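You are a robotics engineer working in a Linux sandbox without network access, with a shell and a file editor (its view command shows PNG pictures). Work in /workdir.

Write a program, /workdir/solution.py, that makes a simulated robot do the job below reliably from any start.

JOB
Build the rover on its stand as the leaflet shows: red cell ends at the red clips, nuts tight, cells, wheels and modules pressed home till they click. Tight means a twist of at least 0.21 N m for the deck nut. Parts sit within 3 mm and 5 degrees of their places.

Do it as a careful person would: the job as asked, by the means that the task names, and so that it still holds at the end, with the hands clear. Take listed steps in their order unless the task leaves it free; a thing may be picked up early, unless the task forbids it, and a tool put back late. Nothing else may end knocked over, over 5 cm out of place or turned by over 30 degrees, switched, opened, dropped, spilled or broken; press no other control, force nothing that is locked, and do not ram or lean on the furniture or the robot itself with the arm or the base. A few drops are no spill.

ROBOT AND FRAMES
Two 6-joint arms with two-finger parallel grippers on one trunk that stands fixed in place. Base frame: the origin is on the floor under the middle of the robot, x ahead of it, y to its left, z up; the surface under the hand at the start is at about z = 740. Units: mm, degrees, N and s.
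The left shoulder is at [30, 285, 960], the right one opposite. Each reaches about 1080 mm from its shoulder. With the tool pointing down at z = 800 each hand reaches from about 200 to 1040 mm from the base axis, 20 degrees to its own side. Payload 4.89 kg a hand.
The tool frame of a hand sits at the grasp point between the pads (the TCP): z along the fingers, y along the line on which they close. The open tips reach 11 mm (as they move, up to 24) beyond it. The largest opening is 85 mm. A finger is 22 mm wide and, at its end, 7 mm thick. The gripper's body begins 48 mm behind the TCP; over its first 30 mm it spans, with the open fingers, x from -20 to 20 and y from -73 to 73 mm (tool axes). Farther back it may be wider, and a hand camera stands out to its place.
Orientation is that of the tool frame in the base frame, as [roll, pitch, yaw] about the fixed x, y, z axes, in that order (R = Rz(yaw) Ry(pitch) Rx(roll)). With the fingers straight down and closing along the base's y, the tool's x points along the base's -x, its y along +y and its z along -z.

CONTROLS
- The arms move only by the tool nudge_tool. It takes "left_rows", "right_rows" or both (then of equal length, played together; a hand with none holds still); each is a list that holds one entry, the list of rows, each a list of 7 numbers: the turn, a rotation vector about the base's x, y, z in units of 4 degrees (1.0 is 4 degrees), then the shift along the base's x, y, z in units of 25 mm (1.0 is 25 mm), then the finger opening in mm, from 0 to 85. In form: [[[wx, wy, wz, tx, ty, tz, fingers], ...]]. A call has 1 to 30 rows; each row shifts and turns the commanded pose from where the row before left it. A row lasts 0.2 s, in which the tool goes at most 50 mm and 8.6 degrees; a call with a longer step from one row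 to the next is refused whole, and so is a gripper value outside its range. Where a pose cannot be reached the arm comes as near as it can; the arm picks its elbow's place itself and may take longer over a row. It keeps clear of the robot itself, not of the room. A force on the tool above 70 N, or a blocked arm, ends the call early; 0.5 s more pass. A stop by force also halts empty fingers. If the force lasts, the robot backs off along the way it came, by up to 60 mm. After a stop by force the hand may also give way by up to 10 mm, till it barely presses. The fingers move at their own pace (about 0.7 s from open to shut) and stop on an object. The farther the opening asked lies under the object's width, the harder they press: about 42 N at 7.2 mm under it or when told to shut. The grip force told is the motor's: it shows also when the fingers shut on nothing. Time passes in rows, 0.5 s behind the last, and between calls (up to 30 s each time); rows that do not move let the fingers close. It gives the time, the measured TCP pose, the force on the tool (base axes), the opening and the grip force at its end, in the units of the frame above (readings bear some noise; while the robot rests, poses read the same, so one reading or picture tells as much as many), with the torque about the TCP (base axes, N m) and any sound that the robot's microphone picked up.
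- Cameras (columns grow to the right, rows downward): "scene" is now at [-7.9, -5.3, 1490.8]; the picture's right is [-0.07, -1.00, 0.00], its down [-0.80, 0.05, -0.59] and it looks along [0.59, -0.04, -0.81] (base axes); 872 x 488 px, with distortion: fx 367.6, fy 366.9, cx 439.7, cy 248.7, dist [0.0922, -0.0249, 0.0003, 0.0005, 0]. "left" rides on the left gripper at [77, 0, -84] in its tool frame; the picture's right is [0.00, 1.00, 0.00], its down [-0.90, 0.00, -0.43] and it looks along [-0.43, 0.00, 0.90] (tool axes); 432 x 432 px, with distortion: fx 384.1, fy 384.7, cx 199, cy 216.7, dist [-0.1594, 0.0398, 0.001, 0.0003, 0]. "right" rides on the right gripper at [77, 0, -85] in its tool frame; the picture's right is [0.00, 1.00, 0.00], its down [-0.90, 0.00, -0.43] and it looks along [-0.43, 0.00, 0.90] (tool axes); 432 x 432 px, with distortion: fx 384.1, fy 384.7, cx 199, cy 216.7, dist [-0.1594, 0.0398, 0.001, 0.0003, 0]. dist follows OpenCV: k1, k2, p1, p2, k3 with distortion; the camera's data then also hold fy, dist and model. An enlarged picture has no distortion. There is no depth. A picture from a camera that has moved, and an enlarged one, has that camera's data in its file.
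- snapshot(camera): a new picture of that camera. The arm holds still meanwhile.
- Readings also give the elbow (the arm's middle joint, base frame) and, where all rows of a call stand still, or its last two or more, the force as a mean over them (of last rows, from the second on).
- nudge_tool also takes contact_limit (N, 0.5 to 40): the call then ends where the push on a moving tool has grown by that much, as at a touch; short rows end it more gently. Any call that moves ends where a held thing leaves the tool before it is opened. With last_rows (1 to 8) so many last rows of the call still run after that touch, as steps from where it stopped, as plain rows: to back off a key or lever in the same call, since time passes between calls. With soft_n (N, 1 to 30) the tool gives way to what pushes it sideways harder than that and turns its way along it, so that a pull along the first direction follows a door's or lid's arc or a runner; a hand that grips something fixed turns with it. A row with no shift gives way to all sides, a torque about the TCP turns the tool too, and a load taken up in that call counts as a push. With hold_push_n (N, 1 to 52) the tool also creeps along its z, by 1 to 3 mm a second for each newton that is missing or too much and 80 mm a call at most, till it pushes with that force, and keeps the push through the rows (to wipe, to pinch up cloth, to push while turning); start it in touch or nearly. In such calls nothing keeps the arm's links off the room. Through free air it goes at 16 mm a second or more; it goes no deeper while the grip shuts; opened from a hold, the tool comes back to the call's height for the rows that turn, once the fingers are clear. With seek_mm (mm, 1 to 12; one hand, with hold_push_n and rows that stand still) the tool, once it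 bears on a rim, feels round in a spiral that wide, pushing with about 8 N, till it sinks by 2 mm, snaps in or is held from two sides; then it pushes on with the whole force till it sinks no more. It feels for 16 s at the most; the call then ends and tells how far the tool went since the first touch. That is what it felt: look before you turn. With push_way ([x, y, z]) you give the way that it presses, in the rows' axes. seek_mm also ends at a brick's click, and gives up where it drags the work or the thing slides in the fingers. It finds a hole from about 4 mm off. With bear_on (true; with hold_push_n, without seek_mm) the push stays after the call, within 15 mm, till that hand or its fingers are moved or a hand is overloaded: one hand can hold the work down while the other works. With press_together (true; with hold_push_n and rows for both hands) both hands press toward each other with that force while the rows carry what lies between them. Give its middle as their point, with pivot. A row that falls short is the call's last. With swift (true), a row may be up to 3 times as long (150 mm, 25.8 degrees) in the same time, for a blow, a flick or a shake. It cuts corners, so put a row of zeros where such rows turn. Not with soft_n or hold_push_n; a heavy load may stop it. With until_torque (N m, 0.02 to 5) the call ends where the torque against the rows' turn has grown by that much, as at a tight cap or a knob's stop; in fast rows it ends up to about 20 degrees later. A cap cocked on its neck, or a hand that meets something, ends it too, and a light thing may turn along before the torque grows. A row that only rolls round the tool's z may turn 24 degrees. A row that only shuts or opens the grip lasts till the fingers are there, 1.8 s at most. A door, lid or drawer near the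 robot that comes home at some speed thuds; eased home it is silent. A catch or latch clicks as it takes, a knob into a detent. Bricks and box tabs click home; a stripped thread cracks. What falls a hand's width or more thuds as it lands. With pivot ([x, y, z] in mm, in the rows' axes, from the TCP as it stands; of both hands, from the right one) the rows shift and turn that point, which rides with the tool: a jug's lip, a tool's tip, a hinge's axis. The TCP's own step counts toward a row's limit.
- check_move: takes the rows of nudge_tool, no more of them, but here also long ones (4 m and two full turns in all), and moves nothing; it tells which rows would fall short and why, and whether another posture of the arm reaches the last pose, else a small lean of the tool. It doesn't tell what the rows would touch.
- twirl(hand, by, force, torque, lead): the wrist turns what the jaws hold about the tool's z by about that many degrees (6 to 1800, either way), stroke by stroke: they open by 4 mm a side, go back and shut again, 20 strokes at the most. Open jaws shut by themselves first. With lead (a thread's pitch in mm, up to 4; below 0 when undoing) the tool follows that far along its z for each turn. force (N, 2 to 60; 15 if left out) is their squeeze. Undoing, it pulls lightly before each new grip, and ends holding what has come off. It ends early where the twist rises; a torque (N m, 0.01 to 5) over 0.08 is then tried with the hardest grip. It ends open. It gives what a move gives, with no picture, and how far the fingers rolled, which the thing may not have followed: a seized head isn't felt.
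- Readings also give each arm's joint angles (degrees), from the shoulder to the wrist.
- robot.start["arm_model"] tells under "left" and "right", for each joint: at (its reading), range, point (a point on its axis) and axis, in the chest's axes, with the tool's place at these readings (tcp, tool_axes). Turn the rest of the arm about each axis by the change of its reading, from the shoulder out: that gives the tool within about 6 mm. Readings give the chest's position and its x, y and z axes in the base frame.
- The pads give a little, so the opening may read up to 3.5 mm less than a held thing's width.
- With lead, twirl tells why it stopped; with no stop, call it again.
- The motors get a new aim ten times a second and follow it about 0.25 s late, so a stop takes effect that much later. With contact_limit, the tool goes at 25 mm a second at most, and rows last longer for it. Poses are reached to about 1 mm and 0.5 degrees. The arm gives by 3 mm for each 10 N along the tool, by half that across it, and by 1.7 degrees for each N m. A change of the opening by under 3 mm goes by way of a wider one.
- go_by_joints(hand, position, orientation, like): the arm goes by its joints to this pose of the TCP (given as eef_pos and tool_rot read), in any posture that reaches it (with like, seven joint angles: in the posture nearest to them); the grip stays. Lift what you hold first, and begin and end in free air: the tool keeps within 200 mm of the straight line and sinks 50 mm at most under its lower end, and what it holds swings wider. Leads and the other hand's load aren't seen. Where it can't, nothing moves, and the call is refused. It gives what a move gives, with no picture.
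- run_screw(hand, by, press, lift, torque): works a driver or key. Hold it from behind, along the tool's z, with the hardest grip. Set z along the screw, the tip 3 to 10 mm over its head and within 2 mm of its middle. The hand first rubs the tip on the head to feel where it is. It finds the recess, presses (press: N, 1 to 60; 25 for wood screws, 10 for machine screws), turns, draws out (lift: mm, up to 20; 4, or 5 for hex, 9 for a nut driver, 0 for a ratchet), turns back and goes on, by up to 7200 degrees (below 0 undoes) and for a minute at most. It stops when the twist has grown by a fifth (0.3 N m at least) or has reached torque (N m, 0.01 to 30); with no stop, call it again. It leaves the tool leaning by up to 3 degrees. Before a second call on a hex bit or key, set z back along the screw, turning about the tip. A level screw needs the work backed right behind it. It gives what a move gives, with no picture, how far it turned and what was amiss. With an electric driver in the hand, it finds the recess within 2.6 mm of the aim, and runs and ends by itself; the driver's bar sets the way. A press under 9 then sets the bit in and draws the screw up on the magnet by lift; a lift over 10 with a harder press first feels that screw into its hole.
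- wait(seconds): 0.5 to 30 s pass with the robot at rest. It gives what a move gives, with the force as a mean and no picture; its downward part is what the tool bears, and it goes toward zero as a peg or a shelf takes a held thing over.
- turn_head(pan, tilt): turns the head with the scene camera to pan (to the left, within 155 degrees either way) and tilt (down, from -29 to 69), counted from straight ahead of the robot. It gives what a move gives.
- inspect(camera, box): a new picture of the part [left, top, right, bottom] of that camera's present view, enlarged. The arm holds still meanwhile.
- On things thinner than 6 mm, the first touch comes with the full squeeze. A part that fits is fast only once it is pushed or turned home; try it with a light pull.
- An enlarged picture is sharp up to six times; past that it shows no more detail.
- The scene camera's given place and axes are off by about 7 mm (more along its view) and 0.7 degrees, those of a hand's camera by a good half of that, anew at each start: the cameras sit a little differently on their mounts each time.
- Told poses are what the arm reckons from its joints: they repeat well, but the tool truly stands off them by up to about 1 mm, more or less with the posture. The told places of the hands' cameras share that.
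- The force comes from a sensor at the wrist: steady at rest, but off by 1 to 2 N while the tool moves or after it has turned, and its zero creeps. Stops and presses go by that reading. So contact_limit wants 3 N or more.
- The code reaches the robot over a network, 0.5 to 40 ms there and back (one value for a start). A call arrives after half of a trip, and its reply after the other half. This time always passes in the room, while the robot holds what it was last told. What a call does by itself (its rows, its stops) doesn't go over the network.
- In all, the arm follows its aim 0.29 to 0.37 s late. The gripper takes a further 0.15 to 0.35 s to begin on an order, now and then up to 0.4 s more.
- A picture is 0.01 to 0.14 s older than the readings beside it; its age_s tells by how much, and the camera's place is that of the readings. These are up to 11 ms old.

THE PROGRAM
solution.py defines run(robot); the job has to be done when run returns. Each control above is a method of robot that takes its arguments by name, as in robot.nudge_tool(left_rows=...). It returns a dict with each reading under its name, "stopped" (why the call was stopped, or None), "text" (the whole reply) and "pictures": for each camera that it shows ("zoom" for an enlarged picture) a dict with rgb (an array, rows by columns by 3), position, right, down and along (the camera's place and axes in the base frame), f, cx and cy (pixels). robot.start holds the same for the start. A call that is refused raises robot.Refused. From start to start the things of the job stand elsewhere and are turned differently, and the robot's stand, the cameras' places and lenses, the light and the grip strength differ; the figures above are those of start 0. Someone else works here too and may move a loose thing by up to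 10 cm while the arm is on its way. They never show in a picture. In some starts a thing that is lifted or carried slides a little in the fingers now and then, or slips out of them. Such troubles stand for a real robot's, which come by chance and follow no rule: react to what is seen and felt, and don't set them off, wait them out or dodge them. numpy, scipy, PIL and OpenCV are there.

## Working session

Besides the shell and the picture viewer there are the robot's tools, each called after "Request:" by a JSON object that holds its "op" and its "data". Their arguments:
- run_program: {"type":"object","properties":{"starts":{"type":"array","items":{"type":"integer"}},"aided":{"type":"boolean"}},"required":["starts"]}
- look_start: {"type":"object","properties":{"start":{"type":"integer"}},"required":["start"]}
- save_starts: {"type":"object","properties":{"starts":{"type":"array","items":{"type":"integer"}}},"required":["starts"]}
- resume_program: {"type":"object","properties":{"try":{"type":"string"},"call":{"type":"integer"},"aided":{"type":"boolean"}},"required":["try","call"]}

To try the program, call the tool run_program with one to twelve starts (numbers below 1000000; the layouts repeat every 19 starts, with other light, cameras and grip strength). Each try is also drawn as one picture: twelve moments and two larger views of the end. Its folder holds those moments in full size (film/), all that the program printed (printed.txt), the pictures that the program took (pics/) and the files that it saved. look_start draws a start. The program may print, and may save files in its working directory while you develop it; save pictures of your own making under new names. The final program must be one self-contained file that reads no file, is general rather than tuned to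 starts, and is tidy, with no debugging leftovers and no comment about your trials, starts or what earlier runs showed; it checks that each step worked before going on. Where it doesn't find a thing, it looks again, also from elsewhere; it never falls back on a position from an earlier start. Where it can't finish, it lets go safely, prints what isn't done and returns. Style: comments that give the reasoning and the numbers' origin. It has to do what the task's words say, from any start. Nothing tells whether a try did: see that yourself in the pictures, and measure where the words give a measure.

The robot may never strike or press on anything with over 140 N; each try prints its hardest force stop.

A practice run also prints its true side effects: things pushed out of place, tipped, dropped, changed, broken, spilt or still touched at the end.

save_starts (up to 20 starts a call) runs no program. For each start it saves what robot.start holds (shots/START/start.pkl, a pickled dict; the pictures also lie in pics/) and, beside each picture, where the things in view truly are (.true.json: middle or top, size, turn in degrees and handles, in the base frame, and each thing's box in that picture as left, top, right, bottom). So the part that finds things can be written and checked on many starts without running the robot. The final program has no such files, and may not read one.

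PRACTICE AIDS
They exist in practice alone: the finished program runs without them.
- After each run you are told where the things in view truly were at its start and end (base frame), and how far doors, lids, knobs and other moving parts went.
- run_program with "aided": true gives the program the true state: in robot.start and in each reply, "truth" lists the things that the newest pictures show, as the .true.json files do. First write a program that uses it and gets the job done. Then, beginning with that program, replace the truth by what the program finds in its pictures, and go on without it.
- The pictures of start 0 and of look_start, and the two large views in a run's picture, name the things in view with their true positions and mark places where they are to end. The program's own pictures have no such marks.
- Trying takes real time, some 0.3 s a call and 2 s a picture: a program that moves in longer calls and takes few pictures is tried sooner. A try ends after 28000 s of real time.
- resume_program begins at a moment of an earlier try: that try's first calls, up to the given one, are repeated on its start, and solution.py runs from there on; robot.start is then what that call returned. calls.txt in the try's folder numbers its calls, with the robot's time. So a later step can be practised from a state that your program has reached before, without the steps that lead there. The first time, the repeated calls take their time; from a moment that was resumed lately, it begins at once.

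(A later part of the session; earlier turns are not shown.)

```bash
cd /workdir && cat src/30_bench.py
```

```text
# ---------------------------------------------------------------------------- what lies where

FAINT, LIKELY, SURE = 0.1, 0.2, 0.4     # scores of a fit from which a part is taken to be there


def calibrate(views, pose, guess, spread, reaches, slack=1):
    """Fit the chassis and the camera's seat on its mount together; give both and the worst match.

    The chassis is held to the guess within spread.  A hand's camera sits within about 0.5 degrees
    and 5 mm (more along its view) of where it is told to; slack multiplies that.
    """
    mount = inverse(views[0].told) @ views[0].pose
    stiffness = np.diag(1 / np.r_[spread, slack * np.array([0.5, 0.5, 0.5, 5, 5, 10])])
    for reach in reaches:
        rows = [(stiffness, stiffness @ np.r_[twist_between(pose, guess), twist_between(mount, np.eye(4))])]
        for view in views:
            outline = Outline(view, CHASSIS.at(pose), reach)
            by_chassis, shifts = outline.equations(pose, reach)
            rows.append((np.hstack([by_chassis, -outline.equations(view.pose, reach)[0]]), shifts))
        step = np.linalg.lstsq(*(np.concatenate(r) for r in zip(*rows)), rcond=None)[0]
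        pose, mount = twisted(pose, step[:6]), twisted(mount, step[6:])
        for view in views:
            view.pose = view.told @ mount
    return pose, mount, min(float(Outline(v, CHASSIS.at(pose), 1).agreement().mean()) for v in views)


def find_chassis(view):
    """The chassis' pose in a picture that shows all of it, and the match.  Its nose faces the robot."""
    found = [(np.eye(4), 0)]
    for pixel in blobs(view, PLATE, None)[:3]:
        spot = view.on_level(pixel, PLATE_HEIGHT) - 5 * EZ
        for slack in (60, 25):                          # its looks change with its place, so search again from the find
            for guess in [pose for pose in guesses(view, PLATE, spot, slack, None) if pose[0, 0] > 0][:1]:
                found.append(settle([view], PLATE, guess, None, (0.01, 0.01, 10, 20, 20, 0.01), (12, 8, 6, 4, 3, 2, 1.5)))
                spot = apply(found[-1][0], (*PLATE.middle[:2], -5))
        if found[-1][1] > 0.25:
            break
    return max(found, key=lambda f: f[1])


def mat_gains(view, rover):
    """The white balance that gives the mat its known colour."""
    points = np.array([(x, y, MAT_Z) for x in range(-180, 150, 10) for y in range(-400, 400, 10) if abs(y) > 85])
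    pixels = view.project(apply(rover, points))
    colours = sample(view.raw, pixels[view.inside(pixels)][None])[0] + 1.0
    gains = MAT_COLOUR / np.median(colours / colours.mean(1, keepdims=True), 0)
    return gains / gains.mean()


def find_leaflet(view, rover):
    """The leaflet's pose in the rover's frame, by the dark lines between its drawings."""
    dark = ramp(cv2.morphologyEx(view.hsv[..., 2], cv2.MORPH_BLACKHAT, np.ones((5, 5))), 0.02, 0.12)
    dark *= ramp(cv2.blur(view.likeness(WHITE), (9, 9)), 0.5, 0.8)          # lines on blank paper only
    grid = np.array([(0, y, z) for y in LEAFLET_COLUMNS for z in np.arange(5, 180, 12)]
                    + [(0, y, z) for z in LEAFLET_ROWS[:3] for y in np.arange(-200, 200, 12)], float)

    def pose(x, y, yaw):
        return frame((x, y, TABLE_Z), turn(EZ * yaw) @ turn(EY * LEAFLET_LEAN))

    best = (0, 210, 0, 0)
    for step, counts in ((5, (14, 45, 8)), (1.5, (4, 4, 4))):
        lines = cv2.GaussianBlur(dark, (0, 0), 0.5 * step * view.fineness())
        xs, ys, yaws = (middle + np.arange(-n, n + 1) * size
                        for middle, n, size in zip(best[1:], counts, (step, step, 0.35 * step)))
        places, tops = np.array([(x, y, 0) for x in xs for y in ys]), []
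        for yaw in yaws:
            pixels = view.project(apply(rover, apply(pose(0, 0, yaw), grid) + places[:, None]))
            scores = (sample(lines, pixels) * view.inside(pixels)).mean(1)
            tops.append((scores.max(), *places[scores.argmax(), :2], yaw))
        best = max(tops)
    return pose(*best[1:])


def gap(obstacles, kind, pose):
    """The least distance, up to 50 mm, between a part at that pose and the obstacles."""
    near = obstacles.near(apply(pose, kind.middle), kind.radius + 50)
    return float(near.distances(apply(pose, kind.skin)).min(initial=50))


def grazing(sight):
    """Whether a line of sight goes down at less than 35 degrees."""
    return angle_between(sight, -EZ) > 55


class Part:
    def __init__(self, kind, pose, score=0.0):
        self.kind, self.pose, self.score = kind, pose, score
        self.examined = False                           # whether a hand has had a close look at it

    def solid(self):
        return self.kind.solid.at(self.pose)

    def middle(self):
        return apply(self.pose, self.kind.middle)

    def tipped(self):
        """How far it is from lying the usual way up."""
        return float(np.degrees(np.arccos(np.clip((self.pose @ self.kind.twins)[:, 2, 2].max(), -1, 1))))

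    def merit(self):
        """The score, less if it lies on its side or its back: a bare back matches all too easily."""
        return self.score * (1, 0.8, 0.62)[round(self.tipped() / 90)]

    def overlaps(self, other):
        return np.linalg.norm(self.middle()[:2] - other.middle()[:2]) < min(self.kind.radius, 18) + 3


class Bench:
    """What is known to lie on the table."""

    def __init__(self, rover, leaflet):
        self.rover, self.leaflet = rover, leaflet
        self.loose, self.fitted = [], []                # fitted parts are kept in the rover's frame
        self.doubts = []                                # poor fits and last sightings of missing parts
        self.lost = []                                  # parts that a close look did not bear out

    def built(self):
        """The rover as far as it is built, in its own frame."""
        return CHASSIS + sum(part.solid() for part in self.fitted)

    def things(self, but=None):
        fixed = (self.built() + STAND + LEAFLET.at(self.leaflet)).at(self.rover)
        return sum((part.solid() for part in self.loose if part is not but), fixed)

    def parts(self, kind):
        return [part for part in self.loose if part.kind is kind]

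    def missing(self, kind):
        return kind.count - sum(part.kind is kind for part in self.loose + self.fitted)

    def lose(self, part):
        """Give up a part's place; the search for it starts there."""
        self.loose = [other for other in self.loose if other is not part]
        self.lost.append(part)
        self.doubts.append(Part(part.kind, part.pose, 1))

    def on_mat(self, point):
        """How far within the mat's border a point lies; below zero it is off the mat."""
        local = apply(inverse(self.rover @ MAT.poses[0]), point)
        return (MAT.halves[0] - np.abs(local))[..., :2].min(-1)

    def levels(self, view, kind, pixel):
        """The heights at which a part in that pixel may lie."""
        inside = self.on_mat(view.on_level(pixel, self.rover[2, 3] + MAT_Z + 5))
        levels = [MAT_Z + 8] * (kind is DECK) + [MAT_Z] * int(inside > -25) + [TABLE_Z] * int(inside < 15)
        if self.built().at(self.rover).cast(view.eye, view.rays(pixel[None]))[1][0] >= 0:
            levels += [0] + [DECK_TOP for part in self.fitted if part.kind is DECK]
        return [self.rover[2, 3] + level for level in levels]

    def ground(self, view, part, others, slack):
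        """The part moved along the line of sight till it rests on something, and fitted again.

        One picture tells distances poorly, but a part neither floats nor sinks into the floor.
        """
        pose, kind, ray = part.pose, part.kind, unit(part.middle() - view.eye)
        for _ in range(3):
            drop = min(gap(FLOOR.at(self.rover), kind, pose), max(0, gap(others, kind, pose)))
            if abs(drop) > slack:
                pose = shifted(pose, ray * drop / max(0.3, -ray[2]))
        if pose is part.pose:
            return part
        return Part(kind, *settle([view], kind, pose, others, resting_spread(pose, kind, 1, 0.1), (2, 1.5, 1)))

    def detect(self, view, kind, pixel, others):
        """The best fit of such a part that takes in that pixel."""
        found, slack = [Part(kind, np.eye(4))], max(12, 0.9 * kind.radius)
        for level in self.levels(view, kind, pixel):
            spot = view.on_level(pixel, level + 10) - 10 * EZ
            near = others.near(spot, kind.radius + slack + 60)
            for guess in guesses(view, kind, spot, slack, near):
                middle = apply(guess, kind.middle)
                # It may hang over the mat's border, or lie on the rover's clips.
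                tilt = 10 if abs(self.on_mat(middle)) < kind.radius or level > self.rover[2, 3] - 1 else 1
                part = Part(kind, *settle([view], kind, guess, near, resting_spread(guess, kind, tilt, tilt / 4), (5, 4, 2.5, 1.5)))
                found.append(self.ground(view, part, near, 2.5) if part.score > FAINT else part)
        return max(found, key=Part.merit)

    def search(self, views):
        """Add the parts that are missing and that one of these views shows."""
        for kind in filter(self.missing, KINDS):
            found, others = [], self.things()
            for view in views:
                view.set_mat(MAT.at(self.rover))
                pixels, misses = blobs(view, kind, others), 0
                for pixel in pixels[self.on_mat(view.on_level(pixels, self.rover[2, 3] + MAT_Z)) > -200]:
                    sure = [part for part in found if part.score > SURE]
                    if misses == 10 or len(sure) >= self.missing(kind) and misses:
                        break
                    if all(part.solid().cast(view.eye, view.rays(pixel[None]))[1][0] < 0 for part in sure):
                        part = self.detect(view, kind, pixel, others)
                        found = [other for other in found if not (other.overlaps(part) and other.merit() < part.merit())]
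                        found += [part] * (not any(other.overlaps(part) for other in found))
                        misses += part.score < SURE
            for part in sorted(found, key=lambda p: -p.score):
                least = SURE if any(other.kind is kind and other.overlaps(part) for other in self.lost) else LIKELY
                if part.score > FAINT and self.things().distances(part.middle()[None]).min() > 3:
                    (self.loose if part.score > least and self.missing(kind) else self.doubts).append(part)

    def measure(self, view, part):
        """Measure a known part anew; give False, and give it up, if it should show there and doesn't."""
        kind, others = part.kind, self.things(but=part).near(part.middle(), 200)
        if shown(view, kind, part.pose, others) < 0.3:
            return True
        view.set_mat(MAT.at(self.rover))
        fresh, found, view = self.detect(view, kind, view.project(part.middle()), others), [], view.lenient()
        # It most likely lies flat, but it may also lean on something.
        for pose, tilt, trust in ((fresh.pose, 0.7, 1.1), (fresh.pose, 12, 1), (part.pose, 12, 1)):
            reaches = (2, 1.5, 1, 0.7) if tilt < 1 else (5, 4, 3, 2, 1.5, 1, 0.7)
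            one = Part(kind, *settle([view], kind, pose, others, resting_spread(pose, kind, tilt, tilt * 0.4), reaches))
            one = self.ground(view, one, others, 0.6) if one.score > FAINT else one
            found.append((one.merit() * trust, one))
        best = max(found, key=lambda f: f[0])[1]
        if best.score < LIKELY or others.distances(best.middle()[None]).min(initial=9) < -4:
            self.lose(part)
            return False
        # A grazing view tells distances poorly: it only moves a part that has plainly gone elsewhere.
        if not grazing(part.middle() - view.eye) or np.linalg.norm(best.middle() - part.middle()) > 5:
            part.pose, part.score, part.examined = best.pose, best.score, True
        return True

    def follow_rover(self, views, others, reach):
        """Measure the rover anew, for it has play in its stand and the mat can slide; give it as seen, or None.

        Its height doesn't change, but a view from the side shows how far the arm errs in height there.
        """
        reaches = [r for r in (16, 12, 9, 6, 4, 2.5, 1.5, 1, 0.7) if r <= reach]
        spread = (0.01, 0.01, reach / 8, reach / 2, reach / 2, 1 if grazing(views[0].pose[:3, 2]) else 0.01)
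        pose, match = fit(views, self.built(), self.rover, spread, reaches, STAND.at(self.rover) + others)
        if match < LIKELY:
            return None
        self.rover = shifted(pose, EZ * (self.rover[2, 3] - pose[2, 3]))
        return pose
```

```bash
cd /workdir && cat src/40_arm.py src/50_plan.py
```

```text
# ------------------------------------------------------------------------------------ the arms

DOWN = np.diag([-1.0, 1.0, -1.0])       # fingers straight down, camera on the robot's side


class Trouble(Exception):
    """A step did not go as planned."""


def pointing(yaw=0, tilt=0):
    """The tool pointing down, turned by yaw and then tilted so as to raise its camera."""
    return turn(EZ * yaw) @ DOWN @ turn(EY * tilt)


def upright(pose):
    """The nearest rotation in which the tool points straight down."""
    return swing(pose[:3, 2], -EZ) @ pose[:3, :3]


def between(start, goal, step, long_way=False):
    """Poses on the straight way from start to goal, at most step mm and 8 degrees apart."""
    lean = turn_vector(swing(start[:3, 2], goal[:3, 2]))
    roll = turn_vector((turn(lean) @ start[:3, :3]).T @ goal[:3, :3])[2]
    roll -= long_way * np.copysign(360, roll)
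    shift = goal[:3, 3] - start[:3, 3]
    count = int(max(np.linalg.norm(shift) / step, (np.linalg.norm(lean) + abs(roll)) / 8)) + 1
    return [frame(start[:3, 3] + share * shift, turn(lean * share) @ start[:3, :3] @ turn(EZ * roll * share))
            for share in np.arange(1, count + 1) / count]


class Arm:
    """One arm with its gripper and camera."""

    JOINTS = [0, 1, 3, 4, 5, 6]         # the readings have a seventh entry that never moves

    def __init__(self, robot, side, readings):
        self.robot, self.side, self.readings = robot, side, readings
        self.sign = 1 if side == 'left' else -1
        self.opening, self.load, self.clicked = 85, None, False
        self.other = self.aside = self.parked = None    # the other arm; this one's waiting pose, and its body there
        self.mount, self.gains = np.eye(4), np.ones(3)
        self.camera = inverse(self.pose) @ View(robot.start['pictures'][side]).told
        model = robot.start['arm_model'][side]
        chest = frame(robot.start['chest position'], np.array(robot.start['chest axes']).T)
        self.zero, self.range = (np.array(model[key])[self.JOINTS] for key in ('at', 'range'))
        self.points = apply(chest, np.array(model['point'])[self.JOINTS])
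        self.axes = unit(np.array(model['axis'])[self.JOINTS] @ chest[:3, :3].T)
        self.tool = chest @ frame(model['tcp'], np.array(model['tool_axes']).T)

    @property
    def pose(self):
        angles = self.readings[self.side + '_tool_rot']
        return frame(self.readings[self.side + '_eef_pos'], Rotation.from_euler('xyz', angles, degrees=True).as_matrix())

    @property
    def joints(self):
        return np.array(self.readings[self.side + '_joint angles'])[self.JOINTS]

    @property
    def width(self):
        return self.readings[self.side + '_width']

    @property
    def force(self):
        return np.array(self.readings[self.side + '_contact_force'])

    def chain(self, joints):
        """The tool's pose at these joint angles, with a point on each joint's axis and that axis."""
        rotation, shift, points, axes = np.eye(3), np.zeros(3), [], []
        for point, axis, angle in zip(self.points, self.axes, joints - self.zero):
            points.append(rotation @ point + shift)
            axes.append(rotation @ axis)
            rotation = rotation @ turn(axis * angle)
            shift = points[-1] - rotation @ point
        return frame(shift, rotation) @ self.tool, np.array(points), np.array(axes)

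    def leeway(self, joints):
        """How many degrees more than is needed they keep from the stops, and from a straight elbow or wrist."""
        room = np.minimum(joints - self.range[:, 0], self.range[:, 1] - joints) - (3, 3, 7, 3, 3, 3)
        return min(*room, 70 - abs(abs(joints[4]) - 90))

    def solve(self, goal, joints=None, spare=0):
        """Joint angles with that leeway for a pose, near the given ones or in the usual posture; or None."""
        fresh = joints is None
        if fresh:
            roll = turn_vector(self.tool[:3, :3].T @ swing(goal[:3, 2], self.tool[:3, 2]) @ goal[:3, :3])[2]
            joints = self.zero + np.eye(6)[5] * roll * np.sign(self.axes[5] @ self.tool[:3, 2])
        for _ in range(30):
            pose, points, axes = self.chain(joints)
            # A radian counts as 300 mm; the damping keeps the steps small near full stretch.
            error = np.r_[goal[:3, 3] - pose[:3, 3], 300 * np.radians(turn_vector(goal[:3, :3] @ pose[:3, :3].T))]
            if np.linalg.norm(error) < 0.5:
                if fresh:
                    joints[5] = (joints[5] + 180) % 360 - 180
                return joints if self.leeway(joints) > spare else None
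            jacobian = np.vstack([np.cross(axes, pose[:3, 3] - points).T, 300 * axes.T])
            step = np.degrees(jacobian.T @ np.linalg.solve(jacobian @ jacobian.T + 25 * np.eye(6), error))
            joints = joints + step * min(1, 20 / np.abs(step).max())
        return None

    def links(self, joints):
        """Points along the forearm and the wrist, which are about 55 mm in radius."""
        points = self.chain(joints)[1]
        return np.concatenate([np.linspace(a, b, 4) for a, b in zip(points[2:4], points[3:5])])

    def body(self, joints):
        """The arm and the hand as rods thick enough to take in their housings and the camera."""
        pose, points, _ = self.chain(joints)
        points = [*points[1:], apply(pose, 20 * EZ)]
        return sum(rod(a, b, 95, HAND) for a, b in zip(points, points[1:]) if np.linalg.norm(b - a) > 1)

    def clears(self, joints, obstacles, neighbour):
        """Whether the links keep off the obstacles, and links and hand off the other arm's body."""
        pose, links = self.chain(joints)[0], self.links(joints)
        hand = apply(pose, np.outer((0, -80, -160), EZ))
        return obstacles.distances(links).min() > 65 and neighbour.distances(np.r_[links, hand]).min() > 100

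    def route(self, start, goal, joints, step=40):
        """A straight way that the joints can follow, as (pose, joint angles) pairs, or None.

        The wrist turns less than a full circle, so it may have to roll the long way round.
        """
        for long_way in (False, True):
            found, angles = [], joints
            for pose in between(start, goal, step, long_way):
                angles = self.solve(pose, angles, min(0, self.leeway(joints) - 2))
                if angles is None:
                    break
                found.append((pose, angles))
            else:
                return found
        return None

    def call(self, control, **arguments):
        reply = getattr(self.robot, control)(**arguments)
        self.readings.update(reply)
        self.clicked |= any(line.startswith('heard') and ('snap' in line or 'click' in line)
                            for line in reply['text'].splitlines())
        return reply

    def play(self, poses, **options):
        """Go through these poses; give the reason if the move ended early."""
        poses = [self.pose, *poses]
        rows = [[*map(float, turn_vector(b[:3, :3] @ a[:3, :3].T) / 4), *map(float, (b[:3, 3] - a[:3, 3]) / 25),
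                 float(self.opening)] for a, b in zip(poses, poses[1:])]
        for first in range(0, len(rows), 30):
            stopped = self.call('nudge_tool', **{self.side + '_rows': [rows[first:first + 30]]}, **options)['stopped']
            if stopped:
                return stopped
        return None

    def follow(self, poses):
        """Go through these poses in free air."""
        stopped = self.play([*poses, poses[-1]])
        if stopped:
            raise Trouble(f'the {self.side} arm was stopped: {stopped}')
        error = twist_between(self.pose, poses[-1])
        if np.linalg.norm(error[3:]) > 12 or np.linalg.norm(error[:3]) > 4:
            raise Trouble(f'the {self.side} arm fell short of its aim')

    def line(self, goal, step=25):
        self.follow(between(self.pose, goal, step))

    def trim(self, goal, tolerance=0.2):
        """Go to a pose nearby and take out what the arm's sag leaves over."""
        for _ in range(4):
            error = twist_between(self.pose, goal)
            if np.linalg.norm(error[3:]) < tolerance and np.linalg.norm(error[:3]) < tolerance:
                break
            self.line(goal, 10)

    def feel(self, goal, limit=4, step=4):
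        """Go slowly toward a pose; give whether something was touched on the way."""
        return self.play(between(self.pose, goal, step), contact_limit=limit) is not None

    def press(self, way, force, **options):
        """Push along a way with that force for 1.6 s, then take the load off.

        The arm gives by about 0.25 mm for each N, and would lunge that far when the fingers open.
        """
        self.play([self.pose] * 8, hold_push_n=force, push_way=way.tolist(), **options)
        self.play([shifted(self.pose, 0.25 * min(0, self.force @ way) * way)] * 2)

    def grip(self, opening):
        self.opening = float(np.clip(opening, 0, 85))
        self.play([self.pose] * 2)

    def look(self):
        """A view through the hand's camera; an enlargement of the whole picture has no distortion."""
        rows, columns = self.robot.start['pictures'][self.side]['rgb'].shape[:2]
        picture = self.robot.inspect(camera=self.side, box=[0, 0, columns, rows])['pictures']['zoom']
        return View(picture, self.mount, self.gains, fingers(np.clip(self.width, 0, 85)).at(self.pose))

    def facing(self, point, distance, rotation):
        """The pose with that rotation from which the camera sees the point in its middle."""
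        return frame(point - rotation @ apply(self.camera, EZ * distance), rotation)


# ------------------------------------------------------------------------------------ planning

HOVER = 40          # the hand takes its last look this far short of a grasp
PLAY = 7            # the fingers open by this much to let go
AWKWARD = 22        # a plan that costs more slants the hand in a tight spot
BARRED = 100        # a cost that rules a pose out


def clearance(obstacles, width, pose):
    """The least distance, up to 8 mm, between the hand at that pose and the obstacles."""
    solid, skin = hand_model(round(width))
    obstacles = obstacles.at(inverse(pose))
    near = solid.distances(obstacles.poses[:, :3, 3]).min(0) < np.linalg.norm(obstacles.halves, axis=1) + 8
    return float(obstacles.only(near).distances(skin).min(initial=8))


def lean(pose):
    """How far the fingers point from straight down."""
    return np.degrees(np.arccos(np.clip(-pose[..., 2, 2], -1, 1)))


def turned(poses, other):
    """By how much these poses are turned against another."""
    return np.degrees(np.arccos(np.clip(((poses[..., :3, :3] * other[:3, :3]).sum((-2, -1)) - 1) / 2, -1, 1)))


def backed(pose, distance):
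    """The hand drawn back along its fingers."""
    return shifted(pose, -distance * pose[:3, 2])


class Place:
    """Where a part is to go: its pose there, and the way by which it comes in.

    The part starts travel mm short of that pose, and slant is how far the fingers may point off
    the way.  Within catch mm of the pose it may be let go; without a catch it has to click.
    turns are the other poses that would do as well.
    """

    def __init__(self, kind, pose, travel, slant, catch=None, way=-EZ, turns=None):
        self.kind, self.pose, self.travel, self.slant, self.catch, self.way = kind, pose, travel, slant, catch, way
        self.turns = np.array(kind.twins if turns is None else turns)

    def short(self, pose, distance):
        return shifted(pose, -distance * self.way)

    def at(self, rover):
        return Place(self.kind, rover @ self.pose, self.travel, self.slant, self.catch, rover[:3, :3] @ self.way, self.turns)


class Plan:
    """A way to take a part and set it in a place: the hand's poses at both ends."""

    def __init__(self, cost, arm, part, place, width, pick, opening, slide, put):
        self.cost, self.arm, self.part, self.place, self.width = cost, arm, part, place, width
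        self.pick, self.opening, self.slide, self.put = pick, opening, slide, put
        self.hover = backed(pick, HOVER)
        self.turn = inverse(place.pose) @ put @ inverse(pick) @ part.pose      # which of the place's turns it is

    def fits(self, width):
        """Whether that reading of the opening means the part is held; the pads give up to 3.5 mm."""
        return -4.5 < width - self.width < 2.5


@functools.lru_cache(None)
def grasps(kind):
    """All different grasps of a kind as (cost, width, the hand's pose in the part's frame)."""
    found = {}
    for rank, (point, closing, width, most, least) in enumerate(kind.grips):
        for side, angle in itertools.product((1, -1), range(0, 360, 15)):
            along = turn(closing * angle) @ (EX if closing[2] else -EZ)
            rotation = np.array([np.cross(side * closing, along), side * closing, along]).T
            # Gripping 6 mm off the pads' middle dodges a neighbour, or gets a tilted pad deeper.
            for offset, reach in itertools.product((0, 6, -6), np.arange(most, least - 0.1, -1.5)):
                pose = frame(point - rotation @ (offset, 0, fingertip(width) - reach), rotation)
                alike = min(tuple(twin.ravel()) for twin in np.round(kind.twins @ pose + 1e-6, 2))
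                found.setdefault(alike, (1.5 * min(rank, 3) + abs(offset) / 5 + 0.6 * (most - reach), width, pose))
    return list(found.values())


def cheapest(poses, costs, judge):
    """(cost, pose, ...) for the best of these poses, or None; judge gives (added cost, ...) or None."""
    best = None
    for k in np.argsort(costs):
        if costs[k] >= (best[0] - 0.3 if best else BARRED):
            break
        verdict = judge(poses[k])
        if verdict and (best is None or costs[k] + verdict[0] < best[0]):
            best = (costs[k] + verdict[0], poses[k], *verdict[1:])
    return best


class Planner:
    """Chooses the arm and the grasp with which a part gets to a place and nothing is hit.

    failed lists the (arm, pose) of grasps that came to nothing; their like is avoided.
    """

    def __init__(self, bench, part, failed=()):
        self.part, self.failed = part, failed
        self.floor, self.things = FLOOR.at(bench.rover), bench.things(but=part)
        self.known = {}

    def once(self, function, *arguments):
        """The function's result, worked out only the first time; the last argument is a pose."""
        key = (function.__name__, *arguments[:-1], arguments[-1].round(2).tobytes())
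            self.known[key] = function(*arguments)

    def room(self, width, pose):
        """Clearance from things; the floor's height is well known, so 1.2 mm is ample there."""
        floor = clearance(self.floor, width, pose)
        return floor - 1.2 if floor < 1.2 else clearance(self.things, width, pose)

    def awkwardness(self, width, poses):
        """The costs of these poses at first sight: upright with the camera toward the robot is best."""
        tips = np.array([(x, y * (width / 2 + 3), fingertip(width), 1) for x in (-11, 11) for y in (-1, 1)])
        corners = (poses @ tips.T)[:, :3].transpose(0, 2, 1).reshape(-1, 3)
        sunk = self.floor.distances(corners).min(0).reshape(-1, 4).min(1) < 1.2
        return np.where(sunk | (lean(poses) > 61), BARRED, (lean(poses) / 20) ** 2 + 0.3 * (1 + poses[:, 0, 0]))

    def reaches(self, arm, poses):
        joints = None
        for pose in poses:
            joints = arm.solve(pose, joints, 6)         # the way there needs some leeway
            if joints is None or not arm.clears(joints, self.floor + self.things, arm.other.parked):
                return False
        return True

    def slide(self, width, pose):
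        """The shift along the floor that frees the part from under an overhang, or None."""
        shifts = [np.zeros(3)] + [turn(EZ * a) @ EX * far + 1.5 * EZ for far in (12, 25, 45) for a in range(0, 360, 45)]
        least = min(0.5, self.once(self.gap, self.part.pose) - 0.3)
        for shift in shifts:
            way = [shift * share for share in (0.5, 1)] + [shift + EZ * z for z in (6, 12, 20, 30, 45)]
            if (all(self.once(self.gap, shifted(self.part.pose, s)) > least for s in way)
                    and all(clearance(self.things, width, shifted(pose, s)) > 0.5 for s in way[::2])):
                return shift
        return None

    def gap(self, pose):
        return gap(self.things, self.part.kind, pose)

    def approach(self, width, pose):
        """(cost, opening, slide) of coming in to grasp at that pose, or None."""
        options = []
        for spare in (16, 10, 6) if self.room(width, pose) >= 1 else ():
            opening = min(85, width + spare)
            room = min(self.room(opening, backed(pose, back)) for back in (0, 12, 26, HOVER))
            if room >= 1:
                options.append((0.3 * (16 - spare) + 1.5 * max(0, 5 - room), opening))
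            if room >= 5:
                break
        slide = self.slide(width, pose) if options else None
        return None if slide is None else (*min(options), slide)

    def judge_pick(self, arm, width, pose):
        approach, hover = self.once(self.approach, width, pose), backed(pose, HOVER)
        if not approach or not self.reaches(arm, (pose, hover, shifted(pose, 90 * EZ))):
            return None
        eye, skin = (hover @ arm.camera)[:3, 3], apply(self.part.pose, self.part.kind.skin[::7])
        hidden = np.mean(self.things.cast(eye, unit(skin - eye))[0] < np.linalg.norm(skin - eye, axis=1) - 3)
        tried = sum(other is arm and turned(pose, before) < 20 and np.linalg.norm(pose[:3, 3] - before[:3, 3]) < 25
                    for other, before in self.failed)
        return approach[0] + 6 * hidden + 4 * tried, *approach[1:]

    def entry(self, width, place, pose):
        """The clearance on the way in to a place, while letting go and on the way out."""
        room = 8
        for opening, at in ((width, pose), (width + PLAY, pose), (width + PLAY, backed(pose, 15)),
                            (width, place.short(pose, place.travel / 2)), (width, place.short(pose, place.travel))):
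            room = min(room, self.room(opening, at)) if room >= 1 else room
        return room

    def judge_put(self, arm, width, place, pose):
        room, start = self.once(self.entry, width, place, pose), place.short(pose, place.travel)
        if room < 1 or not self.reaches(arm, (backed(pose, HOVER), pose, start, shifted(start, 60 * EZ))):
            return None
        # A camera that looks along the way in sees the errors that matter, those across it.
        sight = unit(pose[:3, 3] - (pose @ arm.camera)[:3, 3])
        return (max(0, 3 - room) + 8 * max(0, 0.7 - sight @ place.way),)

    def plan(self, place, arms, hovering=False):
        """The best plan, or None.  A hand that hovers over the part already is turned as little as may be."""
        kind, options, best = self.part.kind, [], None
        drops = (place.pose @ place.turns)[:, 2, 3] - place.pose[2, 3]
        for cost, width, grasp in grasps(kind):
            picks, puts = self.part.pose @ kind.twins @ grasp, place.pose @ place.turns @ grasp
            slanting = puts[:, :3, 2] @ place.way < np.cos(np.radians(place.slant + 1))
            if lean(picks).min() > 61 or slanting.all():
                continue
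            pick_costs = self.awkwardness(width, picks) + (turned(picks, arms[0].pose) / 25 if hovering else 0)
            put_costs = self.awkwardness(width, puts) + BARRED * slanting + drops / 3
            for rank, arm in enumerate(arms):
                own = cost + 0.7 * rank + np.linalg.norm(self.part.middle()[:2] - arm.points[0, :2]) / 150
                options.append((own + pick_costs.min() + put_costs.min(), own, arm, width, grasp,
                                picks, pick_costs, puts, put_costs))
        for least, cost, arm, width, grasp, picks, pick_costs, puts, put_costs in sorted(options, key=lambda o: o[0]):
            if least >= (0.85 * best.cost if best else BARRED):
                break
            if hand_model(round(width))[0].only(slice(2, None)).at(grasp).distances(kind.skin).min() < 0.5:
                continue
            pick = cheapest(picks, pick_costs, lambda pose: self.once(self.judge_pick, arm, width, pose))
            put = pick and cheapest(puts, put_costs, lambda pose: self.judge_put(arm, width, place, pose))
            if put and (best is None or cost + pick[0] + put[0] < best.cost):
                best = Plan(cost + pick[0] + put[0], arm, self.part, place, width, *pick[1:], put[1])
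        return best
```

```bash
cd /workdir && sed -n 1,290p src/60_build.py
```

```text
# ------------------------------------------------------------------------------------ the build

PITCH, THREAD = 1.25, 7.4       # the studs are M8, and a nut meets the thread this far above the deck
TIGHT = 0.3                     # N m, with a margin over the 0.21 asked
PUSH = 9                        # enough for every click; the mat slides from 11 N, a gripped part from 15
ATTEMPTS = 8                    # for each part
LOOKOUT = 60                    # from this height the camera sees the rover under a held wheel


def places():
    """The places in the order of the leaflet's steps, in the rover's frame."""
    studs, corners = (STUD_X, -STUD_X), [(x, side) for side in (1, -1) for x in (STUD_X, -STUD_X)]
    # Slanting fingers would meet the pockets' walls, so a spacer may slide the last bit by itself.
    spacer_turns = [frame(EZ * drop) @ twin for drop in (0, 6, 12) for twin in SPACER.twins]
    return [
        *(Place(SPACER, frame((x, 0, 10)), 50, 60, 25, turns=spacer_turns) for x in studs),
        *(Place(CELL, frame((x, 0, 9)), 20, 0) for x in (CELL_X, -CELL_X)),
        Place(LINE, frame((-105.2, 0, 0)), 14, 0),
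        *(Place(MOTOR, frame((x, side * POCKET_Y, 10), turn(EZ * (90 - 90 * side))), 15, 15, 4) for x, side in corners),
        Place(DECK, frame((0, 0, DECK_Z)), 30, 15, 8),
        *(Place(NUT, frame((x, 0, DECK_TOP + 7)), 24, 0, 13) for x in studs),
        *(Place(WHEEL, frame((x, side * 65, 10), turn(EX * 90)), 20, 60, way=-side * EY) for x, side in corners),
        Place(BOARD, frame((0, 0, DECK_TOP)), 14, 0),
        Place(BEACON, frame((94, 0, DECK_TOP)), 14, 0),
        Place(SONAR, frame((-94, 0, DECK_TOP)), 14, 0),
    ]


class Builder:
    def __init__(self, robot):
        self.robot, self.readings = robot, dict(robot.start)
        self.arms = [Arm(robot, side, self.readings) for side in ('left', 'right')]     # the busy one first
        self.arms[0].other, self.arms[1].other = self.arms[::-1]
        self.bench = self.wide = self.held = None       # held: the plan by which the load was taken
        self.scene_mount, self.scene_gains = np.eye(4), np.ones(3)
        self.failed, self.laid_out, self.faults = [], [], []

    # ---- getting about

    def is_free(self, arm, way):
        """Whether the hand, its load and the arm keep clear of everything along a route."""
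        # The floor counts as 36 mm higher: a part not yet seen may stand that tall.
        obstacles = self.bench.things() + FLOOR.at(shifted(self.bench.rover, 36 * EZ))
        width, neighbour = arm.width if arm.load else max(arm.width, arm.opening), arm.other.body(arm.other.joints)
        return all(clearance(obstacles, width, pose) >= 7 and arm.clears(joints, obstacles, neighbour)
                   and (not arm.load or gap(obstacles, arm.load.kind, pose @ arm.load.pose) >= 7)
                   for pose, joints in way)

    def find_way(self, arm, goal):
        """Routes up, across and down to a pose, or None.  A load is carried low, in case it slips."""
        start = arm.pose
        for height, detour in itertools.product((20, 40, 60, 85, 120, 170, 240), (0, 1, 2)):
            corners = [shifted(pose, EZ * max(0, self.bench.rover[2, 3] + height - pose[2, 3])) for pose in (start, goal)]
            if detour == 1:                             # set the hand upright for the way across
                corners[1:1] = [frame(pose[:3, 3], upright(pose)) for pose in corners]
            if detour == 2:                             # go by the middle of the table
                middle = self.bench.rover[:3, 3] + (-60, 100 * arm.sign, height)
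                corners.insert(1, frame(middle, upright(start)))
            legs, joints = [], arm.joints
            for a, b in zip([start, *corners], [*corners, goal]):
                legs.append(arm.route(a, b, joints, 30))
                if legs[-1] is None:
                    break
                joints = legs[-1][-1][1]
            if legs[-1] and self.is_free(arm, sum(legs[1:-1], [])):
                return [[pose for pose, _ in leg] for leg in legs]
        return None

    def travel(self, arm, goal, opening=None):
        legs = self.find_way(arm, goal)
        if not legs:
            raise Trouble(f'there is no free way for the {arm.side} arm')
        for number, leg in enumerate(legs):
            if number == 1 and opening is not None:
                arm.opening = opening
            if number == 1 or np.abs(twist_between(arm.pose, leg[-1])).max() > 2:
                arm.follow(leg)

    def use(self, arm):
        """Clear the table for one arm: the other waits out to its side."""
        if np.linalg.norm(arm.other.pose[:3, 3] - arm.other.aside[:3, 3]) > 20:
            self.travel(arm.other, arm.other.aside)
        self.arms = [arm, arm.other]

    def raise_hands(self):
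        """Both hands high and ahead of their shoulders, where they hide nothing from the head."""
        for arm in self.arms:
            goal = frame((560, arm.sign * 330, 1150), pointing())
            if self.bench:
                self.travel(arm, goal)
            else:
                arm.line(goal)

    # ---- looking

    def zoom(self, centre, xs, ys, zs):
        """An enlarged view from the head of a region round a point."""
        pixels = self.wide.project(centre + np.array(list(itertools.product(xs, ys, zs))))
        box = np.clip([pixels.min(0) - 5, pixels.max(0) + 5], 0, self.wide.size).astype(int).ravel().tolist()
        return View(self.robot.inspect(camera='scene', box=box)['pictures']['zoom'], self.scene_mount, self.scene_gains)

    def overview(self):
        """Views of the mat's two halves and of the table round them."""
        return [self.zoom(self.bench.rover[:3, 3], (-280, 230), (-60 * side, 540 * side), (TABLE_Z, 0)) for side in (1, -1)]

    def find_rover(self):
        """Find the chassis and the leaflet from the head, turning it if need be; give the view."""
        for head in (None, (0, 55), (25, 55), (-25, 55), (0, 40)):
            if head:
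                self.robot.turn_head(pan=head[0], tilt=head[1])
            self.wide = View(self.robot.snapshot(camera='scene')['pictures']['scene'])
            spots = self.wide.on_level(blobs(self.wide, PLATE, None), PLATE_HEIGHT)
            for spot in spots[np.linalg.norm(spots[:, :2] - (600, 0), axis=1) < 400][:2]:
                view = self.zoom(spot, (-150, 400), (-250, 250), (TABLE_Z, 120))
                rover, score = find_chassis(view)
                if score > LIKELY:
                    self.scene_gains = mat_gains(view, rover)
                    view.balance(self.scene_gains)
                    self.bench = Bench(rover, find_leaflet(view, rover))
                    return view
        raise Trouble('the chassis is not to be seen')

    def touch(self, arm, point, reach):
        """Feel with shut fingers for a top within reach of that point's height; give how much higher it is."""
        above = frame(point + EZ * (fingertip(0) + reach), upright(arm.pose))
        self.travel(arm, above, opening=0)
        felt = arm.feel(shifted(above, -2 * reach * EZ), step=2)
        rise = arm.pose[2, 3] - fingertip(0) - point[2]
        arm.line(backed(arm.pose, HOVER))
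        if not felt:
            raise Trouble('nothing was felt where something should be')
        return rise

    def calibrate_hand(self, arm, first):
        """Find how a hand's camera sits, from views of the chassis; the first hand also places the rover.

        Turning the hand between views tells the camera's place from the rover's; shifting it tells their turns apart.
        """
        self.use(arm)
        rover, views, match = self.bench.rover, [], 0
        spread = (0.3, 0.3, 2, 20, 20, 3) if first else (0.1, 0.1, 0.1, 0.7, 0.7, 0.7)
        for distance, y, yaw, tilt in ((300, 0, 0, -20), (240, 70, 0, 10), (240, -70, 0, 10), (240, 0, -75 * arm.sign, 0),
                                       (240, 0, 75 * arm.sign, 0), (240, 0, 150 * arm.sign, -10)):
            pose = arm.facing(rover[:3, 3] + y * EY, distance, pointing(yaw, tilt))
            if not self.find_way(arm, pose):
                continue
            self.travel(arm, pose, opening=85)
            views.append(arm.look())
            if len(views) == 1:
                arm.gains = mat_gains(views[0], rover)
                views[0].balance(arm.gains)
            if match < SURE:                            # no good fit so far: start afresh from this view
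                for view in views:
                    view.pose = view.told
                seen, score = find_chassis(views[-1])
                rover = seen if score > FAINT else self.bench.rover
            rover, arm.mount, match = calibrate(views, rover, self.bench.rover, spread, (12, 9, 6, 4, 2.5, 1.5))
        if first and match > 0.3:
            self.bench.rover = rover
            self.travel(arm, frame(rover[:3, 3] + 100 * EZ, pointing()))
            self.bench.rover = shifted(rover, EZ * self.touch(arm, rover[:3, 3], 20))   # the plate's middle is bare
            spread = (0.3, 0.3, 2, 20, 20, 0.05)
        rover, arm.mount, match = calibrate(views, rover, self.bench.rover, spread, (3, 2, 1.5, 1, 0.7))
        if match < 0.3:
            raise Trouble(f'the {arm.side} camera does not make out the chassis')
        if first:
            self.bench.rover = rover
        return views

    def prepare(self):
        """Find the rover, calibrate the three cameras on it and find all parts."""
        self.raise_hands()
        views = [self.find_rover(), *self.overview()]
        seen = self.bench.rover
        for arm in self.arms:                           # clear of the other arm's work, and of the walls
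            arm.aside = frame((350, seen[1, 3] + arm.sign * 500, 1050), pointing())
            arm.parked = arm.body(arm.solve(arm.aside))
        self.arms.sort(key=lambda arm: -arm.sign * seen[1, 3])
        close = [view for k, arm in enumerate(list(self.arms)) for view in self.calibrate_hand(arm, k == 0)]
        for view in views:
            view.pose = shifted(view.pose, self.bench.rover[:3, 3] - seen[:3, 3])
        self.scene_mount = calibrate(views, self.bench.rover, self.bench.rover, (0.01,) * 6, (4, 3, 2, 1.5, 1), 2)[1]
        self.bench.leaflet = find_leaflet(views[0], self.bench.rover)
        self.bench.search(views[1:])
        self.bench.search(close[1::2])
        self.hunt(KINDS, lambda: not any(map(self.bench.missing, KINDS)))

    def survey(self):
        """Look over the whole table again from the head, and give up parts that have plainly gone."""
        self.raise_hands()
        views = self.overview()
        self.bench.follow_rover(views, None, 16)
        for part in list(self.bench.loose):
            others = self.bench.things(but=part).near(part.middle(), 200)
            spread = resting_spread(part.pose, part.kind, 2, 2)
            scores = [settle([view], part.kind, part.pose, others, spread)[1]
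                      for view in views if shown(view, part.kind, part.pose, others) > 0.8]
            if max(scores, default=1) < FAINT:
                self.bench.lose(part)
        return views

    def peer(self, point, distance, yaws=(0, 60, -60, 120, -120)):
        """A view of a point through one hand's camera, in a list; empty if no hand gets there."""
        arms = sorted(self.arms, key=lambda arm: -arm.sign * (point[1] - self.bench.rover[1, 3]) - 150 * (arm is self.arms[0]))
        for yaw, tilt, arm in itertools.product(yaws, (5, -20, 25), arms):
            pose = arm.facing(point, distance, pointing(yaw, tilt))
            joints = arm.solve(pose)
            if joints is not None and arm.clears(joints, self.bench.things(), arm.other.parked):
                self.use(arm)
                if self.find_way(arm, pose):
                    self.travel(arm, pose, opening=85)
                    return [arm.look()]
        return []

    def hunt(self, kinds, enough):
        """Look for missing parts: at the doubtful places, from the head, then all over the table."""
        grid = [(x, side * y, MAT_Z) for side in (1, -1) for y in (110, 330, 550) for x in (-190, -10, 170)]
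        visited = []
        for spot in [None, *apply(self.bench.rover, grid)]:
            for _ in range(3 if spot is None else 1):
                doubts = [part for part in self.bench.doubts if part.kind in kinds and self.bench.missing(part.kind)
                          and not any(part.kind is other.kind and part.overlaps(other) for other in visited)]
                if doubts and not enough():
                    visited.append(max(doubts, key=lambda part: part.score))
                    self.bench.search(self.peer(visited[-1].middle(), 280 if visited[-1].score == 1 else 200))
            if enough():
                break
            self.bench.search(self.survey() if spot is None else self.peer(spot, 260))
        self.bench.doubts = [part for part in self.bench.doubts if self.bench.missing(part.kind) and part not in visited]

    def examine(self, part, yaws=(0, 60, -60, 120, -120)):
        """Measure a part from close above; give whether it is there."""
        return all(self.bench.measure(view, part) for view in self.peer(part.middle(), 170, yaws))

    def gather(self, kind):
        """Make sure of the loose parts of a kind: those that seem to lie oddly get a close look."""
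        for part in self.bench.parts(kind):
            if not part.examined and (part.tipped() > 10 or part.score < 0.3 or self.bench.on_mat(part.middle()) < 0):
                self.examine(part)
        self.hunt([kind], lambda: self.bench.parts(kind))

    # ---- choosing

    def choose(self, place):
        """The best plan among the loose parts of that kind, or None."""
        best = None
        for part in sorted(self.bench.parts(place.kind), key=lambda p: np.linalg.norm(p.middle() - place.pose[:3, 3])):
            plan = Planner(self.bench, part, self.failed).plan(place, self.arms)
            if plan and (best is None or plan.cost < best.cost):
                best = plan
            if best and best.cost < 8 + place.slant / 5:
                break
        return best

    def relay(self, part):
        """A plan that lays a part out in the open, as nearly the right way up as may be, or None."""
        kind, planner = part.kind, Planner(self.bench, part, self.failed)
        spots = apply(self.bench.rover, [(x, y, MAT_Z) for x in range(-160, 101, 20) for y in range(-380, 381, 20)])
        obstacles = self.bench.things() + planner.floor.only(FLOOR.paints == WOOD)
        room = np.minimum(obstacles.distances(spots).min(0), self.bench.on_mat(spots) + 30) - kind.radius
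        costs = np.linalg.norm(spots - part.middle(), axis=1) + np.abs(spots[:, 1]) + 15 * np.maximum(0, 60 - room)
        found = []
        for up in kind.ups:
            tipped = Part(kind, kind.resting(up, 0, EZ)).tipped()
            # Moving it without righting it can help only once.
            if tipped > max(0, part.tipped() + (-30 if part in self.laid_out else 30)) + 1:
                continue
            for spot in spots[np.argsort(costs)[[0, 8]]]:
                pose = kind.resting(up, 0, spot)
                turns = [inverse(pose) @ kind.resting(up, yaw, spot) @ twin for yaw in range(0, 360, 30) for twin in kind.twins]
                plan = planner.plan(Place(kind, pose, 12, 60, turns=np.unique(np.round(turns, 4) + 0.0, axis=0)), self.arms)
                if plan:
                    found.append((plan.cost + tipped / 6, plan))
                    break
        return min(found, key=lambda f: f[0])[1] if found else None

    def lay_out(self, parts):
        """Lay out the first of these parts that can be moved; give whether one could."""
        for part in parts:
            plan = self.relay(part)
            if plan:
                plan = self.take(plan)
                self.lay(plan.arm, plan.put)
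                self.laid_out.append(part)
                return True
        return False

    def in_the_way(self, place):
```

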